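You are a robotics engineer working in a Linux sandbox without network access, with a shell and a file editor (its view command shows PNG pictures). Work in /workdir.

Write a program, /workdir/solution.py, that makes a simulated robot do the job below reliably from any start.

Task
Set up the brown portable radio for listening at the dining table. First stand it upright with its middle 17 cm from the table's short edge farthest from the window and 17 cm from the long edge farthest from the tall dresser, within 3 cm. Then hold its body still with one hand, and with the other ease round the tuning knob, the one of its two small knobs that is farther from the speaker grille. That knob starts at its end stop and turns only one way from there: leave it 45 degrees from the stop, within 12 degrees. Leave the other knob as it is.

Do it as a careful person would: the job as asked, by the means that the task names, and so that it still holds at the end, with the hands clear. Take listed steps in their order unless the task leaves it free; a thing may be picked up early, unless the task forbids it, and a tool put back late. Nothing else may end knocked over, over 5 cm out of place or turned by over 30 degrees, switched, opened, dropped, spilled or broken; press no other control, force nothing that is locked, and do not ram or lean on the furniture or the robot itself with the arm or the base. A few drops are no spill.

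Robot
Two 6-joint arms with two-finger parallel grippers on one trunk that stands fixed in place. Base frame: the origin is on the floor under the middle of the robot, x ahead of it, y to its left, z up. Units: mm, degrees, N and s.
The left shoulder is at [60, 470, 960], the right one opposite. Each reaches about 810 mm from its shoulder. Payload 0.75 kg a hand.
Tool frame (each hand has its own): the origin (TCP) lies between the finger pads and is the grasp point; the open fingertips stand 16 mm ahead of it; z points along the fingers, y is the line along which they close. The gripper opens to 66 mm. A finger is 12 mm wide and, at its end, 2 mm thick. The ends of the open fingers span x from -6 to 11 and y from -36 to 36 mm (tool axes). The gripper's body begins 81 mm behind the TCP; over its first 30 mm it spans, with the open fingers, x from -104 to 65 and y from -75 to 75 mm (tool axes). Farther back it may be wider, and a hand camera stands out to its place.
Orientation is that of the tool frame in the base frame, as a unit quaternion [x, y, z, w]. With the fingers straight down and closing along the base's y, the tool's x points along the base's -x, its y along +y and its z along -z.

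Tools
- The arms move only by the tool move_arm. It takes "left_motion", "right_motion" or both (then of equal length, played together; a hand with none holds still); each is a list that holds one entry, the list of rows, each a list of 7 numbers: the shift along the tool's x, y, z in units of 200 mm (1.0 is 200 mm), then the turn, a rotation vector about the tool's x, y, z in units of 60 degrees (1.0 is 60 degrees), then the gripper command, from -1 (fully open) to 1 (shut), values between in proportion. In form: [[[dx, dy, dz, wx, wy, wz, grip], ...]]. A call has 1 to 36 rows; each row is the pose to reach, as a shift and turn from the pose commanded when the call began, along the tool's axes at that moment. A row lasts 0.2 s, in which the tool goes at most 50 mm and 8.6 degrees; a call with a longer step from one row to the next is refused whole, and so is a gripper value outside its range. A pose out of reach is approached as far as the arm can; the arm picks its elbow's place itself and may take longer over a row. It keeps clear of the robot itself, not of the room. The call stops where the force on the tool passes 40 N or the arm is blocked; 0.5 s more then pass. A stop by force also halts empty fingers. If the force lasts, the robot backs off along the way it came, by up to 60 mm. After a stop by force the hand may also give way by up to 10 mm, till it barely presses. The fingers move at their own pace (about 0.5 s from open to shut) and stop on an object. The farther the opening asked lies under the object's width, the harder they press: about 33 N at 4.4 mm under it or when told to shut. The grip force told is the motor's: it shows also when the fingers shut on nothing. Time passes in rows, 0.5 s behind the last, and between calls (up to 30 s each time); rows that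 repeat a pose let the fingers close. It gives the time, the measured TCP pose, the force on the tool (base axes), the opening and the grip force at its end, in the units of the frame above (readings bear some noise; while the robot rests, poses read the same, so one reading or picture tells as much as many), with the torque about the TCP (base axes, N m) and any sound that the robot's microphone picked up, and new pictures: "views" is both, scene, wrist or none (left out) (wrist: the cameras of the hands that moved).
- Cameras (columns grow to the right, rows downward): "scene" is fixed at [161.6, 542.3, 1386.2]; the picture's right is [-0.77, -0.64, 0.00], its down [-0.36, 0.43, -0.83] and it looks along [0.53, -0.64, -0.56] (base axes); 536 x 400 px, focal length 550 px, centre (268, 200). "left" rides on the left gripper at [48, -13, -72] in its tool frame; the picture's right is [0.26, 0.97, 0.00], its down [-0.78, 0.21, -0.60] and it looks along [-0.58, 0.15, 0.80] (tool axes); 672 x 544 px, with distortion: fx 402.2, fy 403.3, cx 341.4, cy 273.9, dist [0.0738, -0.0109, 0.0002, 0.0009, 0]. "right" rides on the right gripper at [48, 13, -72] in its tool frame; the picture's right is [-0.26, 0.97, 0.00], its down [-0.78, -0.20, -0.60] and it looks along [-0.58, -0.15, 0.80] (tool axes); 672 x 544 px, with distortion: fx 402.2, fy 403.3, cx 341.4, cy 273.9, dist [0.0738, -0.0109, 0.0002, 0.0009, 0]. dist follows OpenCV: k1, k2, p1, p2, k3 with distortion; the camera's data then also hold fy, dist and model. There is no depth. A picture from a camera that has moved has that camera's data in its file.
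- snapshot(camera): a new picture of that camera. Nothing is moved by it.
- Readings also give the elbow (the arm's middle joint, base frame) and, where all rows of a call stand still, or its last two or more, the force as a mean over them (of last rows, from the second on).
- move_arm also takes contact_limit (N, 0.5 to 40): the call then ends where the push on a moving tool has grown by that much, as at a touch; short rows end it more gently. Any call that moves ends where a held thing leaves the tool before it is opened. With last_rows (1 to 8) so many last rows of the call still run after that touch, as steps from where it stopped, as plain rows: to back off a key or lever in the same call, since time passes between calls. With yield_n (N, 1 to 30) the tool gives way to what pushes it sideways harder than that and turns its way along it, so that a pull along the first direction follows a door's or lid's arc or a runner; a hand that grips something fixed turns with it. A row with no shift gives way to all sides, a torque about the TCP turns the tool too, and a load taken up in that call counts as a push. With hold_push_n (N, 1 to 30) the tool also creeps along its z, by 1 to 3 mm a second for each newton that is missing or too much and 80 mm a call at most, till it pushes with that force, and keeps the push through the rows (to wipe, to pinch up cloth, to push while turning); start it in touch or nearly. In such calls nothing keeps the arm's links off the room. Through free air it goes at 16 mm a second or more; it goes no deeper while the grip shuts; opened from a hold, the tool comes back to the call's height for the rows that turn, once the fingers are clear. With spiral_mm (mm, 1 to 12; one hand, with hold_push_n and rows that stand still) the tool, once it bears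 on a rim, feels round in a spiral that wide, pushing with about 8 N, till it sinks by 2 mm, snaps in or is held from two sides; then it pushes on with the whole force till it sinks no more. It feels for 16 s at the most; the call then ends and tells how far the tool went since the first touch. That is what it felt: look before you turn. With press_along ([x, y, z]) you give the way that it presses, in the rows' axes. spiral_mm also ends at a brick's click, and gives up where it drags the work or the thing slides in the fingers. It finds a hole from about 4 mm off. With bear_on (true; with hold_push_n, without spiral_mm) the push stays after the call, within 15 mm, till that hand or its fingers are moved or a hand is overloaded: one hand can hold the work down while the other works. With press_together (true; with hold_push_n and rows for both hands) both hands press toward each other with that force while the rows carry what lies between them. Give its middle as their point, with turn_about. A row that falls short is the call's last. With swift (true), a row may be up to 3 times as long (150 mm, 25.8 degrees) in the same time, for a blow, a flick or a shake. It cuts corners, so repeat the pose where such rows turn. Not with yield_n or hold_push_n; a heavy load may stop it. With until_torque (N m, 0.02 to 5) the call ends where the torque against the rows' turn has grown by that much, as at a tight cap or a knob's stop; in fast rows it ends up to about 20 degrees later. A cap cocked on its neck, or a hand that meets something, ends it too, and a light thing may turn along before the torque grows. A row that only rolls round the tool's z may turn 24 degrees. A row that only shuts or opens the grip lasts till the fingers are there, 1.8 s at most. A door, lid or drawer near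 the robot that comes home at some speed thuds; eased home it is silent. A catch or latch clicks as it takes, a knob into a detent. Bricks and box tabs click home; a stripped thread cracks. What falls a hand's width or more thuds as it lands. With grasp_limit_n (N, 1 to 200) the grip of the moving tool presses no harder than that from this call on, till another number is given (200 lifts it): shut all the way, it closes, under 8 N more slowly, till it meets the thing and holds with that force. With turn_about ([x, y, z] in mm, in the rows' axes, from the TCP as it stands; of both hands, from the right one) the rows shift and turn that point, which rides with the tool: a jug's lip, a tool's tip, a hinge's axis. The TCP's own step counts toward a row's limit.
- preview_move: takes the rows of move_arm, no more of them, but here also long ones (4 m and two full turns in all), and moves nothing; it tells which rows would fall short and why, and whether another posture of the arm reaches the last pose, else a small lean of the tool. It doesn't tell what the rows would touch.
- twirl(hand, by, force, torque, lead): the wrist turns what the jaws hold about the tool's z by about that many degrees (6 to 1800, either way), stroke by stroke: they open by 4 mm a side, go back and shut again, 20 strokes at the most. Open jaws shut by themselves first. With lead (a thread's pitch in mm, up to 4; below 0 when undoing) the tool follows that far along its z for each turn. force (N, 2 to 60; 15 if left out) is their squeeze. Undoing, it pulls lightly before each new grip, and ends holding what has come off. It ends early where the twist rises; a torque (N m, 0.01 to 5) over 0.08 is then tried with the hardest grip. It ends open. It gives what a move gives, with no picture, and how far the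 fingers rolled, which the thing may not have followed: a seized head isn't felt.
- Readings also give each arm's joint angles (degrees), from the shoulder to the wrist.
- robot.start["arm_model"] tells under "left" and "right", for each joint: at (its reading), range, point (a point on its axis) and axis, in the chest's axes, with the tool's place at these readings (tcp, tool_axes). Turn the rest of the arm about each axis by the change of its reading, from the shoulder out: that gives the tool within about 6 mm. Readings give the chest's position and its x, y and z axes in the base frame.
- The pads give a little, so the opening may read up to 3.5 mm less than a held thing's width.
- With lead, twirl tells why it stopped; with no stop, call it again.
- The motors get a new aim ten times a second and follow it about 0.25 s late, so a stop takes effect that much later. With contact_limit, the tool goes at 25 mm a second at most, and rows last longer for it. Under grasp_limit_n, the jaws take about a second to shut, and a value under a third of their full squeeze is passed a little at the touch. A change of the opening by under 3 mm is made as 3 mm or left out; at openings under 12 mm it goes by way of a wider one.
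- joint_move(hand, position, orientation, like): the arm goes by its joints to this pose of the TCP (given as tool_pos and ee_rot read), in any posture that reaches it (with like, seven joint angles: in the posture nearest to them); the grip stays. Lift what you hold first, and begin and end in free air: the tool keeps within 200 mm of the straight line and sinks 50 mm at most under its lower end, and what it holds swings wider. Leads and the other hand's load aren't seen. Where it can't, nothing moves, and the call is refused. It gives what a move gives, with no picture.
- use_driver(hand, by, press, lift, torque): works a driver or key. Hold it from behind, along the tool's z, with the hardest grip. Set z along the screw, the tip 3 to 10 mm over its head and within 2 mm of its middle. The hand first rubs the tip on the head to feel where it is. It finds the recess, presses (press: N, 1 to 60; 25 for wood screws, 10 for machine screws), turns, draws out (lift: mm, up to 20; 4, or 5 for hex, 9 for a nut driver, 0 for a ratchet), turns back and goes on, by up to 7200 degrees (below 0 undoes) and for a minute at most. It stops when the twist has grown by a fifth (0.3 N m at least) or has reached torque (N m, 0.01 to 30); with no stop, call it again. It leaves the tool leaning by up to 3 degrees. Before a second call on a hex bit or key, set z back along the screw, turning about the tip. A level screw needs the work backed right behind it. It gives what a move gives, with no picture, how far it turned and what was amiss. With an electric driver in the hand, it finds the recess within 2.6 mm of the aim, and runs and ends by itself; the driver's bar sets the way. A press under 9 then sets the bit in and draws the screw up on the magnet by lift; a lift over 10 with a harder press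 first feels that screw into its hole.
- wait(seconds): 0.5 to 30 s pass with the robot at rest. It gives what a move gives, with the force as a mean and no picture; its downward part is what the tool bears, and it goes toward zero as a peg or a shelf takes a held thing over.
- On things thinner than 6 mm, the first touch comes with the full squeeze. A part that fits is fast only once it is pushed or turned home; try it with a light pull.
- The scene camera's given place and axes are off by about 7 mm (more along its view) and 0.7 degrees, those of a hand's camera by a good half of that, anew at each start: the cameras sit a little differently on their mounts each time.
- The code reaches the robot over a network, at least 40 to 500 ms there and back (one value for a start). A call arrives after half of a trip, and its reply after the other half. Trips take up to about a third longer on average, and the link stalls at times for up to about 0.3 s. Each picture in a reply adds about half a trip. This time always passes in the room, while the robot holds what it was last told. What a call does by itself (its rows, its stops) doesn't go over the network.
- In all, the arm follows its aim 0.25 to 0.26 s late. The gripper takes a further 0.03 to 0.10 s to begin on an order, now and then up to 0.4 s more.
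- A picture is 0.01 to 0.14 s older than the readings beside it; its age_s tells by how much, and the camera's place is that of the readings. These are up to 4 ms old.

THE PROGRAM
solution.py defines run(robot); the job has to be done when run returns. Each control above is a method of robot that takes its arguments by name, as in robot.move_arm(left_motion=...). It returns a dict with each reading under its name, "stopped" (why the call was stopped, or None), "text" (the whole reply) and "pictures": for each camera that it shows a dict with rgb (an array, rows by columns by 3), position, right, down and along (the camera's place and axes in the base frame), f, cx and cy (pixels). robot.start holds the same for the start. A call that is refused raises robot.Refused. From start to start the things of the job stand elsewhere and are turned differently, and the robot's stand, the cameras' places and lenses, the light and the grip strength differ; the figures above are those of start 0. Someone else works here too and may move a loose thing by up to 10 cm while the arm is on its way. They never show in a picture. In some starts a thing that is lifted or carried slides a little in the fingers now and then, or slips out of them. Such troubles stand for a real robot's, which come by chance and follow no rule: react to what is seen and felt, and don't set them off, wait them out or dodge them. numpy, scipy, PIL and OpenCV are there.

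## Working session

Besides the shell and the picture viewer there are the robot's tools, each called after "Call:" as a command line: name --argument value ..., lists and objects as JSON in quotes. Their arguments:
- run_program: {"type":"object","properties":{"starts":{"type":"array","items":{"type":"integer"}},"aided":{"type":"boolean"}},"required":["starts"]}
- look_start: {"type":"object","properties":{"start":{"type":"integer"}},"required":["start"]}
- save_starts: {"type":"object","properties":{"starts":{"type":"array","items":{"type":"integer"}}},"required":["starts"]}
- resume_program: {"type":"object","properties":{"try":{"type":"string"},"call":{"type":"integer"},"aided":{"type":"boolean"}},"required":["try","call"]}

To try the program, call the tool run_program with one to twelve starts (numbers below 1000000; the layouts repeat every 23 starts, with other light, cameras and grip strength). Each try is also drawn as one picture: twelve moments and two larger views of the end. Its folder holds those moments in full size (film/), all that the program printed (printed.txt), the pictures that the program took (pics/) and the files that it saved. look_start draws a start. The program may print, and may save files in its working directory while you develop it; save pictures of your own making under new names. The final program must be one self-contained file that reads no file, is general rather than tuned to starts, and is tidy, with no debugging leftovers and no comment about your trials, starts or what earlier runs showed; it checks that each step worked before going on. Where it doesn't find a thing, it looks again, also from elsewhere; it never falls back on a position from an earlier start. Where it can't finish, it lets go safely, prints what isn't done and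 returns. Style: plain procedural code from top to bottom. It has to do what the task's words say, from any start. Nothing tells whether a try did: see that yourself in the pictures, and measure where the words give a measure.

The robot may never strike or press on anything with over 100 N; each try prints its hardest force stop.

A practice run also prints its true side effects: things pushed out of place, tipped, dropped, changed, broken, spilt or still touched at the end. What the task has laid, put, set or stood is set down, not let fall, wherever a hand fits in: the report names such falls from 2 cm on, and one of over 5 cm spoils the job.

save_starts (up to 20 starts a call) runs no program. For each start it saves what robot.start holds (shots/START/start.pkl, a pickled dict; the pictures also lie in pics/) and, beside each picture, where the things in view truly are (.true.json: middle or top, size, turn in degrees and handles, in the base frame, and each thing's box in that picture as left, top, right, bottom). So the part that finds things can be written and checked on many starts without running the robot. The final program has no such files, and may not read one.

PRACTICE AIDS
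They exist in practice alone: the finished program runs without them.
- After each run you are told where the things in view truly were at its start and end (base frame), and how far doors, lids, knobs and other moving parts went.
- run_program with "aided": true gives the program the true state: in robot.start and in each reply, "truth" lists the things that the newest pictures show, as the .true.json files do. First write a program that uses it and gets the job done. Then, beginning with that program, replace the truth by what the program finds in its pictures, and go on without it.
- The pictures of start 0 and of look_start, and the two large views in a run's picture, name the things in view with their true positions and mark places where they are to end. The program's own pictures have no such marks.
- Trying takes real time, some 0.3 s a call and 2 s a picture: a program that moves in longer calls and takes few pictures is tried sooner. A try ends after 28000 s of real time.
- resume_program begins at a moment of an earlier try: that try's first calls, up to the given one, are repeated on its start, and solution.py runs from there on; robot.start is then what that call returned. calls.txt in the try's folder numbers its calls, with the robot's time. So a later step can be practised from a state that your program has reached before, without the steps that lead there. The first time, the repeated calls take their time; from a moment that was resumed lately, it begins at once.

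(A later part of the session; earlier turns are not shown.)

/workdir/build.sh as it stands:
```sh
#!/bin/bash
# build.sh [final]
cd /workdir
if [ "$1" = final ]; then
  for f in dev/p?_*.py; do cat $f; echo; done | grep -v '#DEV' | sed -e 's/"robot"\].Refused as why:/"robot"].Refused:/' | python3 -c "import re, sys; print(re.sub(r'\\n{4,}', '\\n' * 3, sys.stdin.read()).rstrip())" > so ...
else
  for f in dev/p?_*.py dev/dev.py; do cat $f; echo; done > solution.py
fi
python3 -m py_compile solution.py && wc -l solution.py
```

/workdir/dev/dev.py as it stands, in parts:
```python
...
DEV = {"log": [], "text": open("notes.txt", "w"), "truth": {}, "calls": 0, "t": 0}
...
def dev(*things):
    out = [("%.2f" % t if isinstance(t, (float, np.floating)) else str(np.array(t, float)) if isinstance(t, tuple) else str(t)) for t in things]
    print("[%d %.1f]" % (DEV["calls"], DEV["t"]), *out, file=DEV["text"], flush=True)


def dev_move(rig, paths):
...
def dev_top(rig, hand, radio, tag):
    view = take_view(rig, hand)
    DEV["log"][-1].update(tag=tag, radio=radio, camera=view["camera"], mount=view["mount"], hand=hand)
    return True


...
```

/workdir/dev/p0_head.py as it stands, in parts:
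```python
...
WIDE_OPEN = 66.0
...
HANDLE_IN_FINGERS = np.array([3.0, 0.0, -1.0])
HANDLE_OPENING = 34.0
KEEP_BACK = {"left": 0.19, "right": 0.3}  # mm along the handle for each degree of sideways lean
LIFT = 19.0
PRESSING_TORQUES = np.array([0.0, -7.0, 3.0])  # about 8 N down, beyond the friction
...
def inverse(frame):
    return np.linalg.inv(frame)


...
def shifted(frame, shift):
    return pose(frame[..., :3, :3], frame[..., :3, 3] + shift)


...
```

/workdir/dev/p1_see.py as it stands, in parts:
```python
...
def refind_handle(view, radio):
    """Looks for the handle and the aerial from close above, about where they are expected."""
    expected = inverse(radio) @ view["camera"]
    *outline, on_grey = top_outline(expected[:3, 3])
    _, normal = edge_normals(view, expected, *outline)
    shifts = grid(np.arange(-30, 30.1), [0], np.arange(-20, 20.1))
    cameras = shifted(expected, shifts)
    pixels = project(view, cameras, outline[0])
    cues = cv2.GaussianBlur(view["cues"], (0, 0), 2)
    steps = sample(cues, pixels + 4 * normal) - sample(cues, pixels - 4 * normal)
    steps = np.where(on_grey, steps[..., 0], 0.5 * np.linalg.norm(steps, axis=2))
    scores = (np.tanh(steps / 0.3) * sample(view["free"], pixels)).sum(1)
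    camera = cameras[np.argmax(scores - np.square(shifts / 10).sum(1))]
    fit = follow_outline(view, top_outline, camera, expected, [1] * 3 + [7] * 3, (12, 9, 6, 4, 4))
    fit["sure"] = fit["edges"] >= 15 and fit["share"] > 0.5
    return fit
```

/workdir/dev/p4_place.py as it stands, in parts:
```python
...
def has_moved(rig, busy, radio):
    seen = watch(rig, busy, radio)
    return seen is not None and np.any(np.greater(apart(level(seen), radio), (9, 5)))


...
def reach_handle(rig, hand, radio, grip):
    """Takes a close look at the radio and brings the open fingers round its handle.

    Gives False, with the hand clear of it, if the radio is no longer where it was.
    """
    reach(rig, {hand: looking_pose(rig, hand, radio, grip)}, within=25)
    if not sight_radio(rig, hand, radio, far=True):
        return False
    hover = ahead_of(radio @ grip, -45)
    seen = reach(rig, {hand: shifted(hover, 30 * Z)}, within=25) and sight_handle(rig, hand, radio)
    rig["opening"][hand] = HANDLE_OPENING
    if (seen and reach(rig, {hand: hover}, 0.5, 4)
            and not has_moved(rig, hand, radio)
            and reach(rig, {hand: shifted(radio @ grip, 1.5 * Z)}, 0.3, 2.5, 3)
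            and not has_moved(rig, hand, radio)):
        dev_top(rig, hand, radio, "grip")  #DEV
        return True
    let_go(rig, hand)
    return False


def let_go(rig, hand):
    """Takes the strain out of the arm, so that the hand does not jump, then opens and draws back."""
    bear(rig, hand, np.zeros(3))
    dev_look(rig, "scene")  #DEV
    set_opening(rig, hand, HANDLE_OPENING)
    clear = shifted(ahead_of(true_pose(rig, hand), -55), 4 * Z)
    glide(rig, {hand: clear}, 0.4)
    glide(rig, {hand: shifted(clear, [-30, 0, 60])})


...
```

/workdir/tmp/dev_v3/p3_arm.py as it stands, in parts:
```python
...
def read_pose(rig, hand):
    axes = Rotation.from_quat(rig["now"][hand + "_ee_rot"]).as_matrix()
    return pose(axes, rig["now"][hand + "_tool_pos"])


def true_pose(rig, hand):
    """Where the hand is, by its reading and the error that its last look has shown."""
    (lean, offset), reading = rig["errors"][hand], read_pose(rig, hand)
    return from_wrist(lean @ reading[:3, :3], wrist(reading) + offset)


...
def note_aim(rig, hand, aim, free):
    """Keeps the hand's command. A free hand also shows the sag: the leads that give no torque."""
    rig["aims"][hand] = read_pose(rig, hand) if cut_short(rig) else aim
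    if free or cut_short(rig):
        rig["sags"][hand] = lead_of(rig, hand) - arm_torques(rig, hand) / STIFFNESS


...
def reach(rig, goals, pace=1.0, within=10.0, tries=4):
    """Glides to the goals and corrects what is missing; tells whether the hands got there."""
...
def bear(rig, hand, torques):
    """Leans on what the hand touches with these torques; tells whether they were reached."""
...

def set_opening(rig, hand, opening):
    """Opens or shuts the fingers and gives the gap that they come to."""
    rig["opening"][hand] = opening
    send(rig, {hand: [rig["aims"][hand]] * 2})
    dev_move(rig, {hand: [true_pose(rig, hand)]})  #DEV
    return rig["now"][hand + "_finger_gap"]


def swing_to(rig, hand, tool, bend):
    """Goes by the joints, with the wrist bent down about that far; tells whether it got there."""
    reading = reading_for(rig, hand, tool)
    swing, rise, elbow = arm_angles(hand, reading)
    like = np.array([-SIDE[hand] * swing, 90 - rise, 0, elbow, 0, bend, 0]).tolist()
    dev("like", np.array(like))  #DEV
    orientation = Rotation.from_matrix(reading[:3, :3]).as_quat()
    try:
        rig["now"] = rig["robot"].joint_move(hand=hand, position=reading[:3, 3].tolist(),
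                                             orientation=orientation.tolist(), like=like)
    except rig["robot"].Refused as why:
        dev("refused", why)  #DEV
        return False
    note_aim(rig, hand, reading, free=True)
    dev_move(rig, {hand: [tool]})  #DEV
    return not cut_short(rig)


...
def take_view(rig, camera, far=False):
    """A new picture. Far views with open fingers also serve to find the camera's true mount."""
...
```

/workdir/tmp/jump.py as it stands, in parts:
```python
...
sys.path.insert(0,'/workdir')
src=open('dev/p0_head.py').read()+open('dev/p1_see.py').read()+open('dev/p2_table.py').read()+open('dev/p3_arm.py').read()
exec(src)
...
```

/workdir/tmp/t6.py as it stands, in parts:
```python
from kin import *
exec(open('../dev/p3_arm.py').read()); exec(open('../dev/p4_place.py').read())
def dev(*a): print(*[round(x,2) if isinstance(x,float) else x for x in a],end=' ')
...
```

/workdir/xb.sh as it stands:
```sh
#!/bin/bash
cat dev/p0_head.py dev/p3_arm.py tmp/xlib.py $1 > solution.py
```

```bash
cd /workdir && cat dev/p5_knob.py dev/p6_run.py dev/dev.py; cat tmp/top2.py tmp/mk.sh tmp/top0.py; cat notes.txt | tail -30
```

```text
# ---------------------------------------------------------------- holding the radio

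def holding_grip(radio):
    """The easiest grip in which the left hand holds the radio still, and its strain."""
    leans = np.arange(20, 51, 5)
    grips = shifted(handle_grip("left", 0, leans), HOLD_ASIDE * Y)
    strains = strain("left", radio @ grips) + leans / 2
    return grips[np.argmin(strains)], strains.min()


def tuning_strain(radio):
    """How awkward it is for the two arms to hold the radio and reach its knob where it stands."""
    elbow = arm_angles("right", radio @ knob_pose(0, 0))[2]
    yaw = bearing(radio[:3, 0])
    turned_away = max(yaw - bearing(radio[:3, 3] - SHOULDER["left"]) - 104, -8 - yaw, 0)
    return holding_grip(radio)[1] + max(58 - elbow, 0) ** 2 / 4 + 30 * turned_away


def hold_radio(rig, radio):
    """The left hand grips the handle and presses its fingertips on the body; tells if it does."""
    grip = holding_grip(radio)[0]
    if not reach_handle(rig, "left", radio, grip):
        return False
    set_opening(rig, "left", 17.0)
    pressing = radio @ ahead_of(grip, (HOLD_Z - grip[2, 3]) / grip[2, 2])
    glide(rig, {"left": pressing}, 0.2)
    presses = bear(rig, "left", PRESSING_TORQUES)
    set_opening(rig, "left", 0.0)
    dev_look(rig, "scene")  #DEV
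    dev("hold", true_pose(rig, "left")[:3, 3] - pressing[:3, 3], presses)  #DEV
    if presses and holds_handle(rig, "left") and apart(true_pose(rig, "left"), pressing)[0] < 14:
        return True
    let_go(rig, "left")
    return False


# ---------------------------------------------------------------- turning the knob

def knob_pose(roll, back):
    """The right hand, rolled about the tuning knob's axis and so far back from its grip on it."""
    axes = turn(X, roll) @ turn(Y, -64) @ FINGERS_DOWN
    return pose(axes, TUNING_KNOB + PINCH_ON_KNOB - back * X - axes @ KNOB_IN_FINGERS)


def pointer_angle(view, fit):
    """How far clockwise from upright the tuning knob's white mark stands, or None if it is unclear."""
    lines = grid(np.arange(-180, 180, 1.0), np.arange(-0.8, 0.81, 0.2))
    marks = grid([-0.4], [-2.4, -0.6, 0.6, 2.4], np.linspace(5.3, 10.8, 8))
    points = carry_points(pose(turn(X, lines[:, 0]), TUNING_KNOB), marks + lines[:, 1, None, None] * Y)
    pixels = project(view, fit["camera"], points.reshape(-1, 3)).reshape(len(lines), -1, 2)
    light = sample(view["light"].mean(2), pixels).reshape(len(lines), 4, -1)
    ridge = (light[:, 1:3].min(1) - light[:, ::3].max(1)).mean(1)
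    best = ridge > 0.93 * ridge.max()
    dev("pointer", ridge.max(), lines[np.argmax(ridge)])  #DEV
    if ridge.max() < 0.3:
        return None
    return np.degrees(np.angle(np.exp(1j * np.radians(lines[best, 0])).sum()))


def read_knob(rig, radio):
    """Looks at the tuning knob from a little way off and gives its mark's angle, or None."""
    for back in (65, 85, 50):
        reach(rig, {"right": radio @ knob_pose(0, back)}, 0.6, 6, 3)
        seen = sight_radio(rig, "right", radio)
        angle = pointer_angle(*seen) if seen else None
        if angle is not None:
            return angle
    return None


def above_knob(back, above):
    """The right hand held level before the radio, so that its wrist is well bent up."""
    return pose(turn(Y, -90) @ FINGERS_DOWN, TUNING_KNOB + [-back, 0, above])


def come_before_knob(rig, radio):
    """Brings the right hand before the radio with its wrist bent up; tells if it sees the radio."""
    places = ((100, 220), (70, 220), (130, 180))
    if not any(swing_to(rig, "right", radio @ above_knob(*place), -50) for place in places):
        return False
    for back, above in ((130, 100), (130, 60), (100, 60)):
        if glide(rig, {"right": radio @ shifted(knob_pose(0, back), above * Z)}):
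            break
        if sight_radio(rig, "right", radio, far=True):
            return True
    return False


def reach_knob(rig, radio, roll):
    """Brings the open fingers round the tuning knob; tells whether they got there.

    The other knob is close beside it, so the hand lines up before the knobs and goes in straight.
    """
    rig["opening"]["right"], seen = KNOB_OPENING, False
    for back in (45, 30):
        reach(rig, {"right": radio @ knob_pose(roll, back)}, 0.5, 2.5, 4)
        seen |= sight_radio(rig, "right", radio) is not None
    round_knob = radio @ knob_pose(roll, 0)
    if not seen or glide(rig, {"right": round_knob}, 0.25):
        return False
    return apart(true_pose(rig, "right"), round_knob)[0] < 4


def twist_knob(rig, radio, by):
    """Pinches the tuning knob, eases it round by that much and lets it go; tells if it had it."""
    pinched = False
    if reach_knob(rig, radio, -by / 2):
        dev_look(rig, "right")  #DEV
        pinched = abs(set_opening(rig, "right", 0.0) - 2 * KNOB_RADIUS) < 6
        if pinched:
            axis = radio @ pose(np.eye(3), TUNING_KNOB)
            pinch = inverse(axis) @ true_pose(rig, "right")
            rolls = pose(turn(X, np.linspace(0, by, int(abs(by) / 2) + 2)[1:]), np.zeros(3))
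            play(rig, {"right": axis @ rolls @ pinch}, until_torque=KNOB_TORQUE)
            dev_look(rig, "right", "scene")  #DEV
        set_opening(rig, "right", KNOB_OPENING)
    glide(rig, {"right": shifted(true_pose(rig, "right"), -35 * radio[:3, 0])}, 0.3)
    return pinched


def tune(rig, radio, knob):
    """Turns the tuning knob away from its stop; tells whether its mark shows the whole turn.

    knob keeps the mark's angle at the stop and the way that the knob turns. Clockwise is tried
    first, and the other way if the knob does not give.
    """
    pinched = False
    for attempts_left in range(5, -1, -1):
        angle = read_knob(rig, radio)
        if angle is None:
            return False
        turned = (angle - knob.setdefault("stop", angle) + 180) % 360 - 180
        dev("turned", turned)  #DEV
        if pinched and abs(turned) < 5:
            knob["way"] = -knob["way"]
        missing = knob["way"] * KNOB_TURN - turned
        if abs(missing) < 5 or not attempts_left or not holds_handle(rig, "left"):
            return abs(missing) < 8
        pinched = twist_knob(rig, radio, np.clip(missing, -50, 50))


def leave_knob(rig, radio):
    """Takes the right hand back to its lookout, with its wrist as it was."""
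    if rig["now"]["right_joint angles"][5] < 0:
        glide(rig, {"right": radio @ shifted(knob_pose(0, 130), 60 * Z)}, 0.6)
        glide(rig, {"right": radio @ above_knob(100, 220)})
        swing_to(rig, "right", lookout_pose("right", LOOKOUTS[0]), 90)

# ---------------------------------------------------------------- the job

def do_job(rig, done):
    """Looks and does the next step, until the radio stands at its place with its knob turned."""
    knob, goal = {"way": 1}, None
    for step in range(14):
        radio, goal = look_round(rig, goal)
        miss = np.linalg.norm(radio[:2, 3] - goal)
        done["placing"] = miss < (24 if done["tuning"] else 12 + step / 2)
        if all(done.values()):
            return miss
        if not done["placing"] or tuning_strain(radio) > 120:
            carry_radio(rig, radio, goal)
        elif hold_radio(rig, radio):
            done["tuning"] = come_before_knob(rig, radio) and tune(rig, radio, knob)
            leave_knob(rig, radio)
            let_go(rig, "left")
    raise GiveUp("too many attempts have failed")


def run(robot):
    rig, done = new_rig(robot), {"placing": False, "tuning": False}
    try:
        for hand in HANDS:
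            take_view(rig, hand, far=True)
        tools = {hand: true_pose(rig, hand) for hand in HANDS}
        glide(rig, {hand: shifted(tool, [-60, 0, 1100 - tool[2, 3]]) for hand, tool in tools.items()})
        miss = do_job(rig, done)
        print("Done: the radio stands %.0f mm from its place, with its tuning knob turned." % miss)
    except (GiveUp, robot.Refused) as why:
        left_undone = [step + " the radio" for step in done if not done[step]] or ["the last check"]
        print("Not done: %s, because %s" % (" and ".join(left_undone), why))
        for hand in ("right", "left"):
            if rig["opening"][hand] < HANDLE_OPENING:
                let_go(rig, hand)

# ---- development only
import pickle, sys
DEV = {"log": [], "text": open("notes.txt", "w"), "truth": {}, "calls": 0, "t": 0}
np.set_printoptions(precision=1, suppress=True, linewidth=250)


def dev(*things):
    out = [("%.2f" % t if isinstance(t, (float, np.floating)) else str(np.array(t, float)) if isinstance(t, tuple) else str(t)) for t in things]
    print("[%d %.1f]" % (DEV["calls"], DEV["t"]), *out, file=DEV["text"], flush=True)


def dev_move(rig, paths):
    r = rig["now"]
    names = [f.f_code.co_name for f in (sys._getframe(k) for k in range(1, 5)) if f.f_code.co_name != "dev_move"]
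    names = [n for n in names if n not in ("play", "glide")][:2]
    for hand, path in paths.items():
        tool = true_pose(rig, hand)
        dev(" ", "<".join(names), hand[0], "n=%d" % len(path), tool[:3, 3].round(), "err", tool[:3, 3] - path[-1][:3, 3],
            "%.1f" % apart(tool, path[-1])[1], "tau", arm_torques(rig, hand), "F%.0f" % np.linalg.norm(r[hand + "_ft_force"]), "lead", lead_of(rig, hand), "sag", rig["sags"][hand], "gap %.0f" % r[hand + "_finger_gap"],
            "q", np.delete(r[hand + "_joint angles"], 2).round().astype(int).tolist(), r["stopped"] or "",
            [l for l in r["text"].split("\n") if not l.startswith(("t:", "left_", "right_", "chest", "left joints", "right joints", "stops so far"))] or "")


def dev_fit(tag, cam, view, fit, radio, *more):
    seen = inverse(radio) @ fit["radio"]
    dev(tag, cam, "sure" if fit["sure"] else "UNSURE", fit["edges"], fit["share"], "seen off", carry_points(seen, 90 * Z[None])[0] - 90 * Z, rotation_vector(seen[:3, :3]), *more)
    if DEV["log"]:
        DEV["log"][-1].update(fit={k: v for k, v in fit.items()}, mount=view.get("mount"), tag=tag, radio=radio, camera=view["camera"])


class Logged:
    def __init__(self, robot):
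        self.robot, self.Refused, self.start = robot, robot.Refused, robot.start
        self.now = robot.start
        self.keep(robot.start, "start")

    def keep(self, r, name):
        DEV["t"] = r.get("t", DEV["t"])
        if "left_tool_pos" in r:
            self.now = r
        for t in r.get("truth") or []:
            DEV["truth"][t["name"]] = t
        if r.get("truth") and r.get("pictures"):
            T = {t["name"]: t for t in r["truth"]}
            if "radio" in T:
                dev("   truth", T["radio"]["centre"], T["radio"]["yaw"] + 90, T["radio"]["tilt"], T["radio"]["foot_top_z"][0], T["radio"]["handles"][0], [T[k]["now"] for k in ("radio tuning knob", "radio volume knob") if k in T])
        if r.get("pictures"):
            DEV["log"].append(dict(tag=name, call=DEV["calls"], r={k: v for k, v in self.now.items() if k != "pictures"}, pictures=r["pictures"], truth=dict(DEV["truth"])))
        return r

    def __getattr__(self, name):
        def call(**kw):
            DEV["calls"] += 1
            return self.keep(getattr(self.robot, name)(**kw), name)
        return call


EXTRA_LOOKS = False


def dev_look(rig, *cams):
    for cam in cams if EXTRA_LOOKS else ():
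        rig["robot"].snapshot(camera=cam)
        DEV["log"][-1]["tag"] = "dev"


def dev_top(rig, hand, radio, tag):
    view = take_view(rig, hand)
    DEV["log"][-1].update(tag=tag, radio=radio, camera=view["camera"], mount=view["mount"], hand=hand)
    return True


def sight_handle(rig, hand, radio):  # STANDIN
    return dev_top(rig, hand, radio, "above")  # STANDIN


plain_run, plain_play = run, play


def play(rig, paths, push=None, **options):
    stopped = plain_play(rig, paths, push, **options)
    dev_move(rig, paths)
    return stopped


def run(robot):
    try:
        plain_run(Logged(robot))
    finally:
        pickle.dump(DEV["log"], open("log.pkl", "wb"))
import sys,time; sys.path.insert(0,'tmp')
from toplib import *
import cand as S
E=pickle.load(open(sys.argv[1]+'above.pkl','rb')); G=pickle.load(open(sys.argv[1]+'grip.pkl','rb')); ims=[]; D=[]; t0=time.time()
rd=lambda e:S.pose(S.Rotation.from_quat(e['rot']).as_matrix(),e['pos'])
for e,g in zip(E,G):
    r=[]
    for q in (e,g):
        v=view_of(S,q); f=S.refind_handle(v,q['radio']); b=S.inverse(q['radio'])@v['camera']
        tb,ts=b@S.inverse(q['mount']),f['camera']@S.inverse(q['mount'])
        r.append((tb[:3,:3].T@(ts[:3,3]-tb[:3,3]),f))
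        if q is e: ims.append(draw(S,q,v,[f['camera']],size=(672,544))[:330,100:500].copy()); cv2.putText(ims[-1],q['name'],(5,320),0,1,(255,255,0),2)
    D.append((r[0][0],r[1][0]))
    if len(sys.argv)>2: print(e['name'],*['%s %d %.2f'%(d.round().astype(int),f['edges'],f['share']) for d,f in r])
D=np.array(D); print('rms at grip before',np.sqrt((D[:,1]**2).mean(0)),'after',np.sqrt(((D[:,1]-D[:,0])**2).mean(0)),'mean',D.mean(0).ravel(),'max',np.abs(D[:,1]-D[:,0]).max(0),(time.time()-t0)/60)
sheet([cv2.resize(i,(250,206),interpolation=cv2.INTER_AREA) for i in ims],'tmp/top.png',6)
cd /workdir; for f in dev/p?_*.py; do cat $f; echo; done | grep -v '#DEV' > tmp/cand.py
import sys, glob, pickle, numpy as np
out=[]
for d in sorted(glob.glob(sys.argv[1])):
    for e in pickle.load(open(d+'/log.pkl','rb')):
        if e['tag'] in ('above','grip'):
            h=e['hand']; out.append(dict(name=d[-3:]+':%d'%e['call'],tag=e['tag'],hand=h,pic=e['pictures'][h],radio=e['radio'],camera=e['camera'],mount=e['mount'],gap=e['r'][h+'_finger_gap'],pos=e['r'][h+'_tool_pos'],rot=e['r'][h+'_ee_rot']))
for t in ('above','grip'): pickle.dump([o for o in out if o['tag']==t],open(sys.argv[2]+t+'.pkl','wb'))
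print(len(out))
```

```bash
cd /workdir && cat tmp/toplib.py && bash tmp/mk.sh && python3 tmp/top2.py tmp/t40 v
```

```text
import sys, pickle, numpy as np, cv2
from PIL import Image
np.set_printoptions(precision=1, suppress=True, linewidth=200)
def view_of(S,e):
    v=S.make_view(e['pic']); v['camera']=e['camera']; v['mount']=e['mount']; S.hide_fingers(v,e['mount'],e['gap']); return v
def draw(S,e,v,cams,text='',size=(400,324)):
    im=cv2.undistort(np.ascontiguousarray(e['pic']['rgb'][...,:3]),v['lens'],np.array(e['pic']['dist'])).copy()
    for cam,col in zip(cams,((255,0,255),(0,255,0))[-len(cams):]):
        for q in S.project(v,cam,S.radio_outline(cam[:3,3])[0]): cv2.circle(im,tuple(int(round(x)) for x in q.clip(-999,9999)),3,col,-1)
    cv2.putText(im,e['name']+' '+text,(10,530),0,0.9,(255,255,0),2)
    return cv2.resize(im,size,interpolation=cv2.INTER_AREA)
def sheet(ims,path,W=5):
    ims=ims+[np.zeros_like(ims[0])]*(-len(ims)%W)
    Image.fromarray(np.vstack([np.hstack(ims[i:i+W]) for i in range(0,len(ims),W)])).save(path)
402:11 [ 3  0 -2] 41 0.66 [ 2 -1 -3] 32 0.44
402:57 [  3  14 -11] 97 0.87 [-1 15 -9] 50 0.47
403:11 [-3 -1 -7] 73 0.95 [-1 -1 -1] 46 0.81
403:35 [-3 -1 -6] 72 0.95 [ 0 -2  0] 45 0.78
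403:76 [-5 -2 -2] 88 0.83 [-3 -1  0] 40 0.67
406:11 [-3  0 -1] 41 0.95 [-5 -4 -4] 45 0.53
406:46 [ 2 -9 -4] 72 0.82 [ -8  -6 -14] 77 0.79
406:69 [ 0 -9 -4] 69 0.78 [ -8  -6 -13] 73 0.76
406:121 [-7  5 -4] 53 0.60 [-4  5 -4] 58 0.67
407:11 [-10  -2 -11] 55 0.93 [-2 -3 -6] 53 0.75
407:54 [ -2   5 -12] 87 0.78 [ -3   8 -10] 53 0.47
408:11 [0 0 3] 31 0.48 [4 0 2] 46 0.62
408:51 [  1  -3 -10] 102 0.89 [ 1 -1 -6] 60 0.57
412:11 [-1  1 -9] 62 0.75 [-4  1 -3] 58 0.71
412:51 [ 1  0 -7] 94 0.84 [-4  1 -9] 77 0.76
413:11 [ 4  3 -2] 61 0.71 [-1  4 -2] 38 0.78
413:51 [ -3   1 -11] 101 0.92 [-3  5 -6] 56 0.53
414:11 [ 3  1 -9] 35 0.80 [ -5  -2 -11] 49 0.59
414:48 [ 3  2 -6] 67 0.82 [1 4 0] 48 0.54
414:83 [-3 -5 -8] 94 0.87 [ 5 -3 -6] 61 0.59
415:11 [ 3 -1  3] 68 1.00 [ 3 -3  0] 42 0.79
415:54 [  0  -1 -11] 94 0.84 [-6  2 -2] 55 0.53
416:11 [-1  0  4] 37 0.55 [-1  4 -2] 46 0.46
416:41 [3 1 1] 45 0.63 [-4  6 -1] 45 0.47
416:88 [ 0 -1 -7] 71 0.87 [-3  1 -3] 57 0.67
416:123 [-3 -3 -3] 89 0.81 [-2 -2 -5] 55 0.53
417:11 [  3 -10  -1] 67 0.73 [  1 -11   1] 31 0.53
417:48 [-1 -5 -3] 103 0.92 [-1 -4 -2] 72 0.71
418:11 [ 2  3 -6] 60 0.71 [-2  3 -9] 66 0.73
418:49 [-6  4 -9] 86 0.78 [  0   5 -11] 79 0.72
rms at grip before [3.5 5.  6.3] after [4.6 2.1 4.4] mean [-0.7 -0.4 -5.1 -1.7  0.4 -4.6] max [10.2  4.9  9.7] 0.07620064020156861
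```

```bash
cd /workdir && sed -i 's/S.radio_outline(cam/S.top_outline(cam/; s/,3,col,-1)/,2,col,-1)/' tmp/toplib.py && python3 tmp/top2.py tmp/t40
```

```text
rms at grip before [3.5 5.  6.3] after [4.6 2.1 4.4] mean [-0.7 -0.4 -5.1 -1.7  0.4 -4.6] max [10.2  4.9  9.7] 0.07618176937103271
```

View /workdir/tmp/top.png

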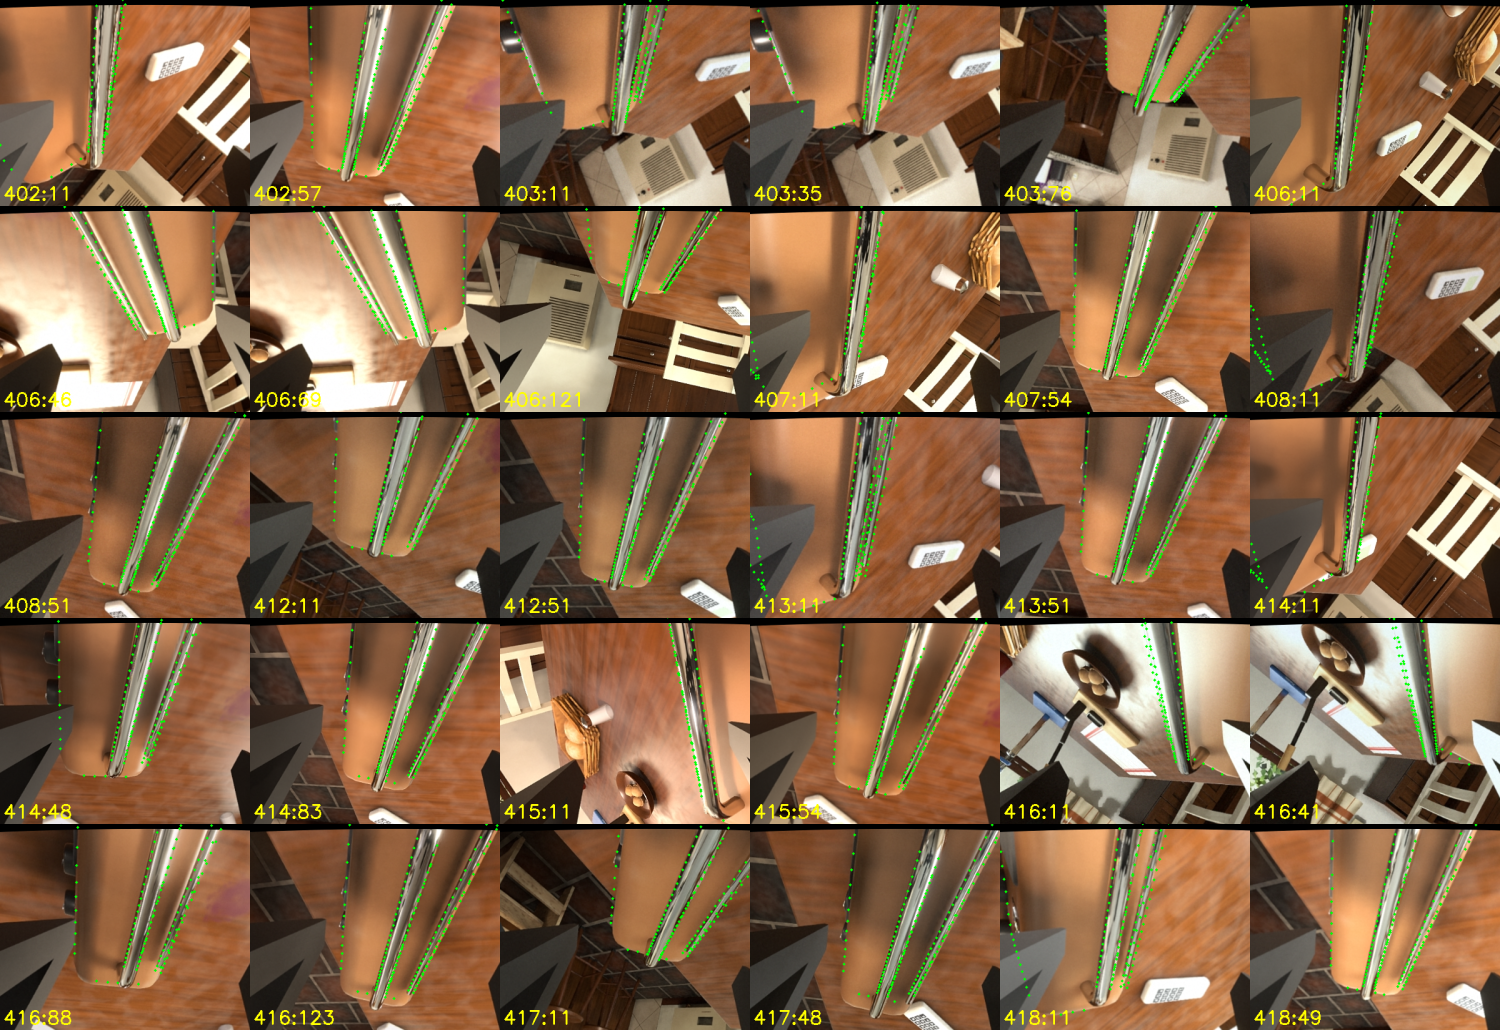

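```bash
cd /workdir && ls runs | tail -16 && for d in runs/040*; do echo $d; grep -h "] hold " $d/notes.txt; done
```

```text
039_start407
040_start402
040_start403
040_start406
040_start407
040_start408
040_start412
040_start413
040_start414
040_start415
040_start416
040_start417
040_start418
041_start414
042_start414
043_start414
runs/040_start402
[69 102.1] hold [-4.5 -6.4 -2.2] True
runs/040_start403
[87 135.1] hold [ 1.3 -0.7 -4.3] True
runs/040_start406
[133 240.6] hold [-3.5 -3.6 -6. ] True
runs/040_start407
[64 97.9] hold [-3.8 -4.1 -6.4] True
runs/040_start408
[61 84.1] hold [-0.2 -0.  -4.3] True
runs/040_start412
[61 76.1] hold [-1.3 -0.1 -3.3] True
runs/040_start413
[61 79.9] hold [-2.9 -0.9 -5.5] True
runs/040_start414
[93 152.6] hold [ 2.1  0.6 -4.8] True
runs/040_start415
[64 91.2] hold [-1.1 -1.8 -4.4] True
runs/040_start416
[133 180.6] hold [ 0.3  0.6 -3.1] True
runs/040_start417
[58 79.9] hold [-0.9  0.8 -1.2] True
runs/040_start418
[61 77.9] hold [-1.2 -2.4 -4. ] True
```

```bash
cd /workdir && grep -n "" runs/040_start414/notes.txt | sed -n 28,75p | cut -c1-330; cat runs/043_start414/printed.txt | cut -c1-400 | head -40; cat tmp/stub.py
```

```text
28:[12 20.7]   reach l n=3 [563.  67. 970.] err [1.4 0.3 2.3] 0.3 tau [ 0.7 -2.6  2.1] F7 lead [ 0.2 -0.4  0.6] sag [-0.1  0.6  0.2] gap 34 q [45, 32, 77, -52, 28, -15]  
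29:[13 20.7]    truth [600.0, 59.0, 856.0] 0.00 0 760.00 [600.0, 59.0, 944.0] [0.0, 0.0]
30:[13 20.7] watch right sure 118 0.92 seen off [ 0.9  0.5 -0.8] [-0.1  0.2  0.1]
31:[14 24.1]   reach l n=8 [597.  55. 944.] err [-0.4 -1.  -0. ] 0.2 tau [-0.  -2.9 -1.9] F24 lead [ 0.3 -0.4 -0.3] sag [0.3 0.8 0.1] gap 34 q [44, 41, 66, -48, 28, -20]  
32:[15 24.1]    truth [600.0, 59.0, 856.0] 0.00 0 760.00 [600.0, 59.0, 944.0] [0.0, 0.0]
33:[15 24.1] watch right sure 104 0.81 seen off [ 2.2  1.4 -2.6] [0.2 0.2 0.2]
34:[16 24.1]    truth [600.0, 59.0, 856.0] 0.00 0 760.00 [600.0, 59.0, 944.0] [0.0, 0.0]
35:[17 26.8]   set_opening<carry_radio l n=1 [597.  54. 942.] err [0. 0. 0.] 0.0 tau [ 0.5 -2.3 -0.8] F15 lead [ 0.2 -0.1 -0.1] sag [0.3 0.8 0.1] gap 9 q [44, 41, 66, -48, 28, -20]  
36:[18 28.6]   hoist l n=2 [596.  54. 942.] err [-1.8  1.  -3.9] 1.0 tau [ 0.1  3.1 -5.2] F27 lead [ 0.2  1.9 -0.3] sag [0.3 0.8 0.1] gap 9 q [44, 41, 66, -45, 29, -23]  
37:[19 30.2]   hoist l n=2 [600.  55. 949.] err [ 0.3  2.8 -3. ] 0.7 tau [-0.6  6.9 -5.7] F21 lead [ 0.1  3.3 -0.7] sag [0.3 0.8 0.1] gap 9 q [44, 41, 65, -46, 29, -23]  
38:[20 31.9]   hoist l n=2 [601.  53. 955.] err [ 0.8  1.8 -2.1] 0.4 tau [-0.6  7.7 -6.1] F22 lead [-0.1  3.2 -1.4] sag [0.3 0.8 0.1] gap 9 q [44, 41, 64, -45, 30, -24]  
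39:[21 33.5]   hoist l n=2 [602.  51. 961.] err [0.5 0.6 0.5] 0.1 tau [-1.2  6.7 -6. ] F24 lead [-0.1  3.  -1.3] sag [0.3 0.8 0.1] gap 9 q [44, 41, 62, -43, 30, -26]  
40:[22 36.1]   hoist l n=7 [588.  53. 962.] err [ 0.4 -0.5  1.5] 0.4 tau [ 0.1  7.  -4.2] F14 lead [-0.2  3.2 -0.8] sag [0.3 0.8 0.1] gap 9 q [46, 41, 62, -50, 38, -14]  
41:[23 36.1]    truth [592.0, 56.0, 877.0] 8.00 1 779.00 [591.0, 58.0, 965.0] [0.0, 0.0]
42:[23 36.1] watch right sure 106 0.83 seen off [ 2.2 -1.4  1.5] [-0.6 -1.7  0.7]
43:[24 39.3]   hoist l n=7 [572.  56. 964.] err [ 1.2 -3.1  3.5] 1.2 tau [-0.5  7.6 -1.9] F20 lead [-0.2  3.1 -0.4] sag [0.3 0.8 0.1] gap 9 q [49, 41, 62, -55, 46, -4]  
44:[25 39.3]    truth [577.0, 58.0, 879.0] 15.00 2 779.00 [575.0, 60.0, 967.0] [0.0, 0.0]
45:[25 39.3] watch right sure 110 0.86 seen off [ 4.6 -0.2 -0.2] [-0.2 -1.7  1.3]
46:[26 42.7]   hoist l n=8 [551.  68. 962.] err [-0.5  0.9  1.7] 0.7 tau [-0.6  2.9 -2.1] F8 lead [-0.2  3.   0.3] sag [0.3 0.8 0.1] gap 9 q [52, 41, 62, -57, 56, 2]  
47:[27 42.7]    truth [553.0, 70.0, 878.0] 24.00 1 779.00 [553.0, 72.0, 966.0] [0.0, 0.0]
48:[27 42.7] watch right sure 109 0.85 seen off [ 0.  -2.2  1.5] [-1.  -1.   1.4]
49:[28 45.8]   hoist l n=7 [530.  75. 959.] err [-1.1 -1.5 -1.1] 0.5 tau [-0.8  7.8 -2.2] F19 lead [-0.1  4.2 -0.2] sag [0.3 0.8 0.1] gap 9 q [54, 41, 63, -58, 63, 9]  
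50:[29 45.8]    truth [533.0, 77.0, 875.0] 31.00 2 776.00 [532.0, 79.0, 963.0] [0.0, 0.0]
51:[29 45.8] watch right sure 109 0.85 seen off [-0.8 -1.6  2.5] [-1.  -0.9  1.7]
52:[30 49.0]   hoist l n=7 [511.  89. 959.] err [ 1.5  0.6 -1.3] 0.3 tau [-1.2  7.8 -1.4] F24 lead [-0.2  4.1 -0.4] sag [0.3 0.8 0.1] gap 9 q [56, 41, 63, -58, 71, 15]  
53:[31 49.0]    truth [514.0, 92.0, 876.0] 40.00 2 776.00 [512.0, 93.0, 964.0] [0.0, 0.0]
54:[31 49.0] watch right sure 106 0.83 seen off [-3.6 -1.2  4.3] [-1.1 -1.   1.2]
55:[32 52.2]   hoist l n=7 [487. 101. 960.] err [-0.3  0.  -1. ] 0.2 tau [-0.5  7.3 -3.3] F14 lead [-0.2  3.8 -0.6] sag [0.3 0.8 0.1] gap 9 q [58, 41, 63, -57, 79, 19]  
56:[33 52.2]    truth [489.0, 103.0, 876.0] 47.00 1 777.00 [488.0, 104.0, 964.0] [0.0, 0.0]
57:[33 52.2] watch right sure 103 0.80 seen off [-4.7 -0.3  4.9] [-1.3 -1.1  1. ]
58:[34 54.5]   hoist l n=2 [487. 100. 959.] err [ 0.4 -2.   3.7] 0.5 tau [-0.3  5.8  0.3] F26 lead [-0.1  3.3  0.1] sag [0.3 0.8 0.1] gap 9 q [58, 41, 63, -57, 79, 20]  
59:[35 56.1]   hoist l n=2 [486. 102. 956.] err [-0.9 -0.4  1. ] 0.3 tau [-0.3  6.2  0.5] F29 lead [-0.   3.4  0.4] sag [0.3 0.8 0.1] gap 9 q [58, 41, 63, -57, 79, 20]  
60:[36 57.8]   bear<let_go l n=2 [486. 103. 955.] err [ 0.1  0.9 -1.6] 0.4 tau [ 0.5  1.8 -0.9] F3 lead [ 0.2  2.  -0. ] sag [0.3 0.8 0.1] gap 9 q [58, 41, 64, -57, 79, 21]  
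61:[37 59.5]   bear<let_go l n=2 [487. 104. 952.] err [ 1.2  1.5 -2.3] 0.3 tau [ 0.9 -0.5 -1.3] F12 lead [0.1 1.  0. ] sag [0.3 0.8 0.1] gap 9 q [57, 41, 64, -57, 79, 21]  
62:[38 61.8]   set_opening<let_go l n=1 [484. 103. 942.] err [0. 0. 0.] 0.0 tau [ 0.5  1.3 -0.2] F4 lead [0. 0. 0.] sag [-0.2 -0.5  0. ] gap 34 q [58, 42, 64, -56, 79, 20]  ["left hand out of reach, approached as far as the arm can: row 1 (row 1: the arm can't take that pose from this posture; short by 0.0 mm and 3.0 degrees)"]
63:[39 64.4]   let_go l n=7 [449.  79. 975.] err [ 3.6 -1.5 -2.8] 2.0 tau [-0.4  9.3 -5.9] F20 lead [-0.7  2.8  2.4] sag [-0.6 -1.1  3.7] gap 36 q [62, 42, 57, -54, 88, 16]  
64:[40 66.1]   let_go l n=4 [441.  80. 964.] err [ 25.6  -0.1 -73.8] 4.0 tau [ 0.4  2.9 -1.8] F6 lead [0. 0. 0.] sag [-0.2 -1.2  0.4] gap 36 q [62, 42, 58, -52, 88, 16] stopped in row 5 (left hand): the force on the tool passed its limit at 40 N (the readings are from after the stop); the commanded pose is now the measured one [
65:[41 70.9]   look_round l n=18 [ 159.  221. 1145.] err [-0.6  1.2 -5.4] 1.9 tau [-0.3  2.7  1. ] F12 lead [ 1.3 -0.3 -0.6] sag [ 1.4 -1.4 -0.8] gap 66 q [74, -25, 100, -7, 91, 19]  
66:[41 70.9]   look_round r n=18 [ 161. -219. 1146.] err [ 0.9  1.5 -3.9] 0.9 tau [-0.3 -1.3 -0.6] F7 lead [-1.2 -0.3 -0.1] sag [-1.   0.2  0.1] gap 66 q [72, -24, 98, -5, 91, 18]  
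67:[42 70.9]    truth [433.0, 81.0, 856.0] 48.00 0 760.00 [433.0, 81.0, 944.0] [0.0]
68:[43 70.9]    truth [433.0, 81.0, 856.0] 48.00 0 760.00 [433.0, 81.0, 944.0] [0.0]
69:[44 70.9]    truth [433.0, 81.0, 856.0] 48.00 0 760.00 [433.0, 81.0, 944.0] [0.0]
70:[44 70.9] search scene sure 91 0.83 seen off [431.1  75.8 751.3] [-0.7  1.2 48. ]
71:[44 70.9] search left UNSURE 44 0.37 seen off [595.4  38.5 765.1] [-1.4  1.  48.4]
72:[44 70.9] search right sure 123 0.96 seen off [405.8  87.2 751.8] [ 3.   3.  49.5]
73:[44 70.9] locate [-0.1 -0.   0.1  0.1  0.  -0.4]
74:[44 70.9] corner [72. 46.] [105.  46.] 0.99
75:[44 70.9] survey [429.6  75.7] 48.16 goal [484.6 102. ] off [-55.  -26.2]
[489.5, 102.1, 954.2] [0.387, 0.805, 0.374, 0.249] [-9.4, 13.6, -10.6] [57.0, 41.8, 0.0, 61.7, -54.4, 80.2, 17.6] 35.6 False
[489.0, 103.3, 954.2] [0.385, 0.806, 0.375, 0.246] [-8.9, 16.9, -11.7] [57.0, 41.8, 0.0, 61.7, -54.4, 80.6, 17.6] 35.6 False
[483.0, 100.3, 955.6] [0.387, 0.805, 0.378, 0.244] [-7.9, 16.1, -13.2] [57.8, 41.8, 0.0, 61.5, -54.4, 81.6, 17.5] 35.3 False
[474.3, 95.7, 956.6] [0.389, 0.804, 0.38, 0.24] [-8.2, 15.2, -15.3] [58.8, 41.8, 0.0, 61.2, -53.9, 82.8, 17.4] 35.6 False
def run(robot):
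    print(robot.start["stopped"])
    print(" | ".join(l for l in robot.start["text"].split("\n") if not l.startswith("chest")))
    for c in ("left", "right", "scene"):
        robot.snapshot(camera=c)
```

```bash
cd /workdir && python3 - <<'E'
import re
p='dev/p3_arm.py'; s=open(p).read()
old=s[s.index('def set_opening'):s.index('def swing_to')]
new='''def set_opening(rig, hand, opening):
    """Opens or shuts the fingers and gives the gap that they come to."""
    rig["opening"][hand] = opening
    standing_still = [0.0] * 6 + [1 - 2 * opening / WIDE_OPEN]
    rig["now"] = rig["robot"].move_arm(**{hand + "_motion": [[standing_still] * 2]})
    if rig["now"]["stopped"]:
        note_aim(rig, hand, read_pose(rig, hand), free=False)
    dev_move(rig, {hand: [true_pose(rig, hand)]})  #DEV
    return rig["now"][hand + "_finger_gap"]


'''
s=s.replace(old,new)
s=s.rstrip()+'''


def sight_handle(rig, hand, radio):
    """Sets the hand right by a look at the handle from close above.

    That shows well how far to one side the fingers are, but only roughly how far off.
    """
    view, tool = take_view(rig, hand), true_pose(rig, hand)
    fit = refind_handle(view, radio)
    _, aside, ahead = (inverse(tool) @ radio @ fit["camera"] @ inverse(view["mount"]))[:3, 3]
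    dev_top(rig, hand, radio, "above", view, fit["edges"], fit["share"], aside, ahead)  #DEV
    if fit["sure"]:
        likely_way = tool[:3, 1] * [1, 1, 0.4]  # the hand's height is known best
        shift = aside * likely_way / (likely_way @ tool[:3, 1])
        ahead -= shift @ tool[:3, 2]
        shift += (ahead - np.clip(ahead, *DISTANCE_DOUBT)) * tool[:3, 2]
        dev("shift", shift, tool[:3, :3].T @ shift)  #DEV
        rig["errors"][hand] = rig["errors"][hand][0], rig["errors"][hand][1] + shift
'''
open(p,'w').write(s)
p='dev/p0_head.py'; s=open(p).read()
s=s.replace('HANDLE_OPENING = 34.0\n','HANDLE_OPENING = 34.0\nDISTANCE_DOUBT = (-11.0, 3.0)  # how much nearer than it is the shiny handle may look from close by\n')
open(p,'w').write(s)
p='dev/p1_see.py'; s=open(p).read()
s=s.replace('fit["edges"] >= 15 and fit["share"] > 0.5','fit["edges"] >= 25 and fit["share"] > 0.45')
open(p,'w').write(s)
p='dev/p4_place.py'; s=open(p).read()
old=s[s.index('    seen = reach(rig, {hand: shifted(hover'):s.index('            and not has_moved(rig, hand, radio)\n')]
new='''    reach(rig, {hand: shifted(hover, 30 * Z)}, within=25)
    sight_handle(rig, hand, radio)
    rig["opening"][hand] = HANDLE_OPENING
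    if (reach(rig, {hand: hover}, 0.5, 4)
'''
s=s.replace(old,new)
s=s.replace('''    set_opening(rig, hand, HANDLE_OPENING)
    clear =''','''    set_opening(rig, hand, HANDLE_OPENING)
    bear(rig, hand, np.zeros(3))
    clear =''')
s=s.replace('dev_top(rig, hand, radio, "grip")  #DEV','dev_top(rig, hand, radio, "grip", take_view(rig, hand))  #DEV')
open(p,'w').write(s)
p='dev/dev.py'; s=open(p).read()
old=s[s.index('def dev_top'):s.index('plain_run, plain_play')]
new='''def dev_top(rig, hand, radio, tag, view, *more):
    DEV["log"][-1].update(tag=tag, radio=radio, camera=view["camera"], mount=view["mount"], hand=hand)
    if tag == "grip":
        fit = refind_handle(view, radio)
        more = fit["edges"], fit["share"], (inverse(true_pose(rig, hand)) @ radio @ fit["camera"] @ inverse(view["mount"]))[:3, 3]
    dev("top", tag, hand, *more)


'''
s=s.replace(old,new); open(p,'w').write(s)
E
diff tmp/dev_v3/p4_place.py dev/p4_place.py; ./build.sh
```

```text
136d135
<     rig["opening"][hand] = HANDLE_OPENING
138c137,140
<     if (reach(rig, {hand: shifted(hover, 25 * Z)}, within=25) and reach(rig, {hand: hover}, 0.5, 4)
---
>     reach(rig, {hand: shifted(hover, 30 * Z)}, within=25)
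>     sight_handle(rig, hand, radio)
>     rig["opening"][hand] = HANDLE_OPENING
>     if (reach(rig, {hand: hover}, 0.5, 4)
141a144
>         dev_top(rig, hand, radio, "grip", take_view(rig, hand))  #DEV
151a155
>     bear(rig, hand, np.zeros(3))
1305 solution.py
```

```bash
cd /workdir && python3 - <<'E'
p='dev/p4_place.py'; s=open(p).read()
old=s[s.index('    reach(rig, {hand: shifted(hover, 30'):s.index('    let_go(rig, hand)\n    return False\n\n\ndef let_go')]
new='''    if reach(rig, {hand: shifted(hover, 30 * Z)}, within=25):
        sight_handle(rig, hand, radio)
        rig["opening"][hand] = HANDLE_OPENING
        if (reach(rig, {hand: hover}, 0.5, 4) and not has_moved(rig, hand, radio)
                and reach(rig, {hand: shifted(radio @ grip, 1.5 * Z)}, 0.3, 2.5, 3)
                and not has_moved(rig, hand, radio)):
            dev_top(rig, hand, radio, "grip", take_view(rig, hand))  #DEV
            return True
'''
s=s.replace(old,new); open(p,'w').write(s)
p='dev/p0_head.py'; s=open(p).read()
s=s.replace('# how much nearer than it is the shiny handle may look from close by','# how far along its fingers a look at the handle may misplace a hand')
open(p,'w').write(s)
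E
./build.sh; cat tmp/summ.py; cat tmp/n.sh
```

```text
1304 solution.py
import pickle, json, numpy as np, cv2
from PIL import Image
ims=[]
for s in range(40):
    d=pickle.load(open(f'shots/{s}/start.pkl','rb'))
    t=json.load(open(f'shots/{s}/pics/000_scene.true.json'))
    th={x['name']:x for x in t['things']}
    r=th['radio']; T=th.get('dining table')
    k=th.get('radio tuning knob');v=th.get('radio volume knob')
    print(s,r['centre'],r['size'],r['yaw'],r['tilt'],'| T',T and (T['top'],T['size'],T['yaw']),'| k',k and (k['centre'],k['axis'],k['now'],k['shut_open']), v and (v['centre'],v['now']), [n for n in th if n not in ('radio','dining table','radio tuning knob','radio volume knob')])
    p=d['pictures']['scene']
    print('     ',p['position'],p['along'],p['f'],d['left_tool_pos'],d['right_tool_pos'],d['chest position'])
    im=p['rgb'].copy(); cv2.putText(im,str(s),(5,25),0,0.9,(0,255,0),2)
    ims.append(im)
for j in range(4):
    sub=ims[j*12:j*12+12]
    while len(sub)<12: sub.append(np.zeros_like(ims[0]))
    Image.fromarray(np.vstack([np.hstack(sub[i*3:i*3+3]) for i in range(4)])).save(f'tmp/sheet{j}.png')
#!/bin/bash
sed -e 's/place_and_hold/P/g; s/carry_radio/C/g; s/\.0\b//g; s/  */ /g; s/\[ /[/g; s/ \]/]/g; s/, / /g; s/^\[\([0-9]*\) [0-9.]*\]/\1/' $1/notes.txt | cut -c1-${2:-200}
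```

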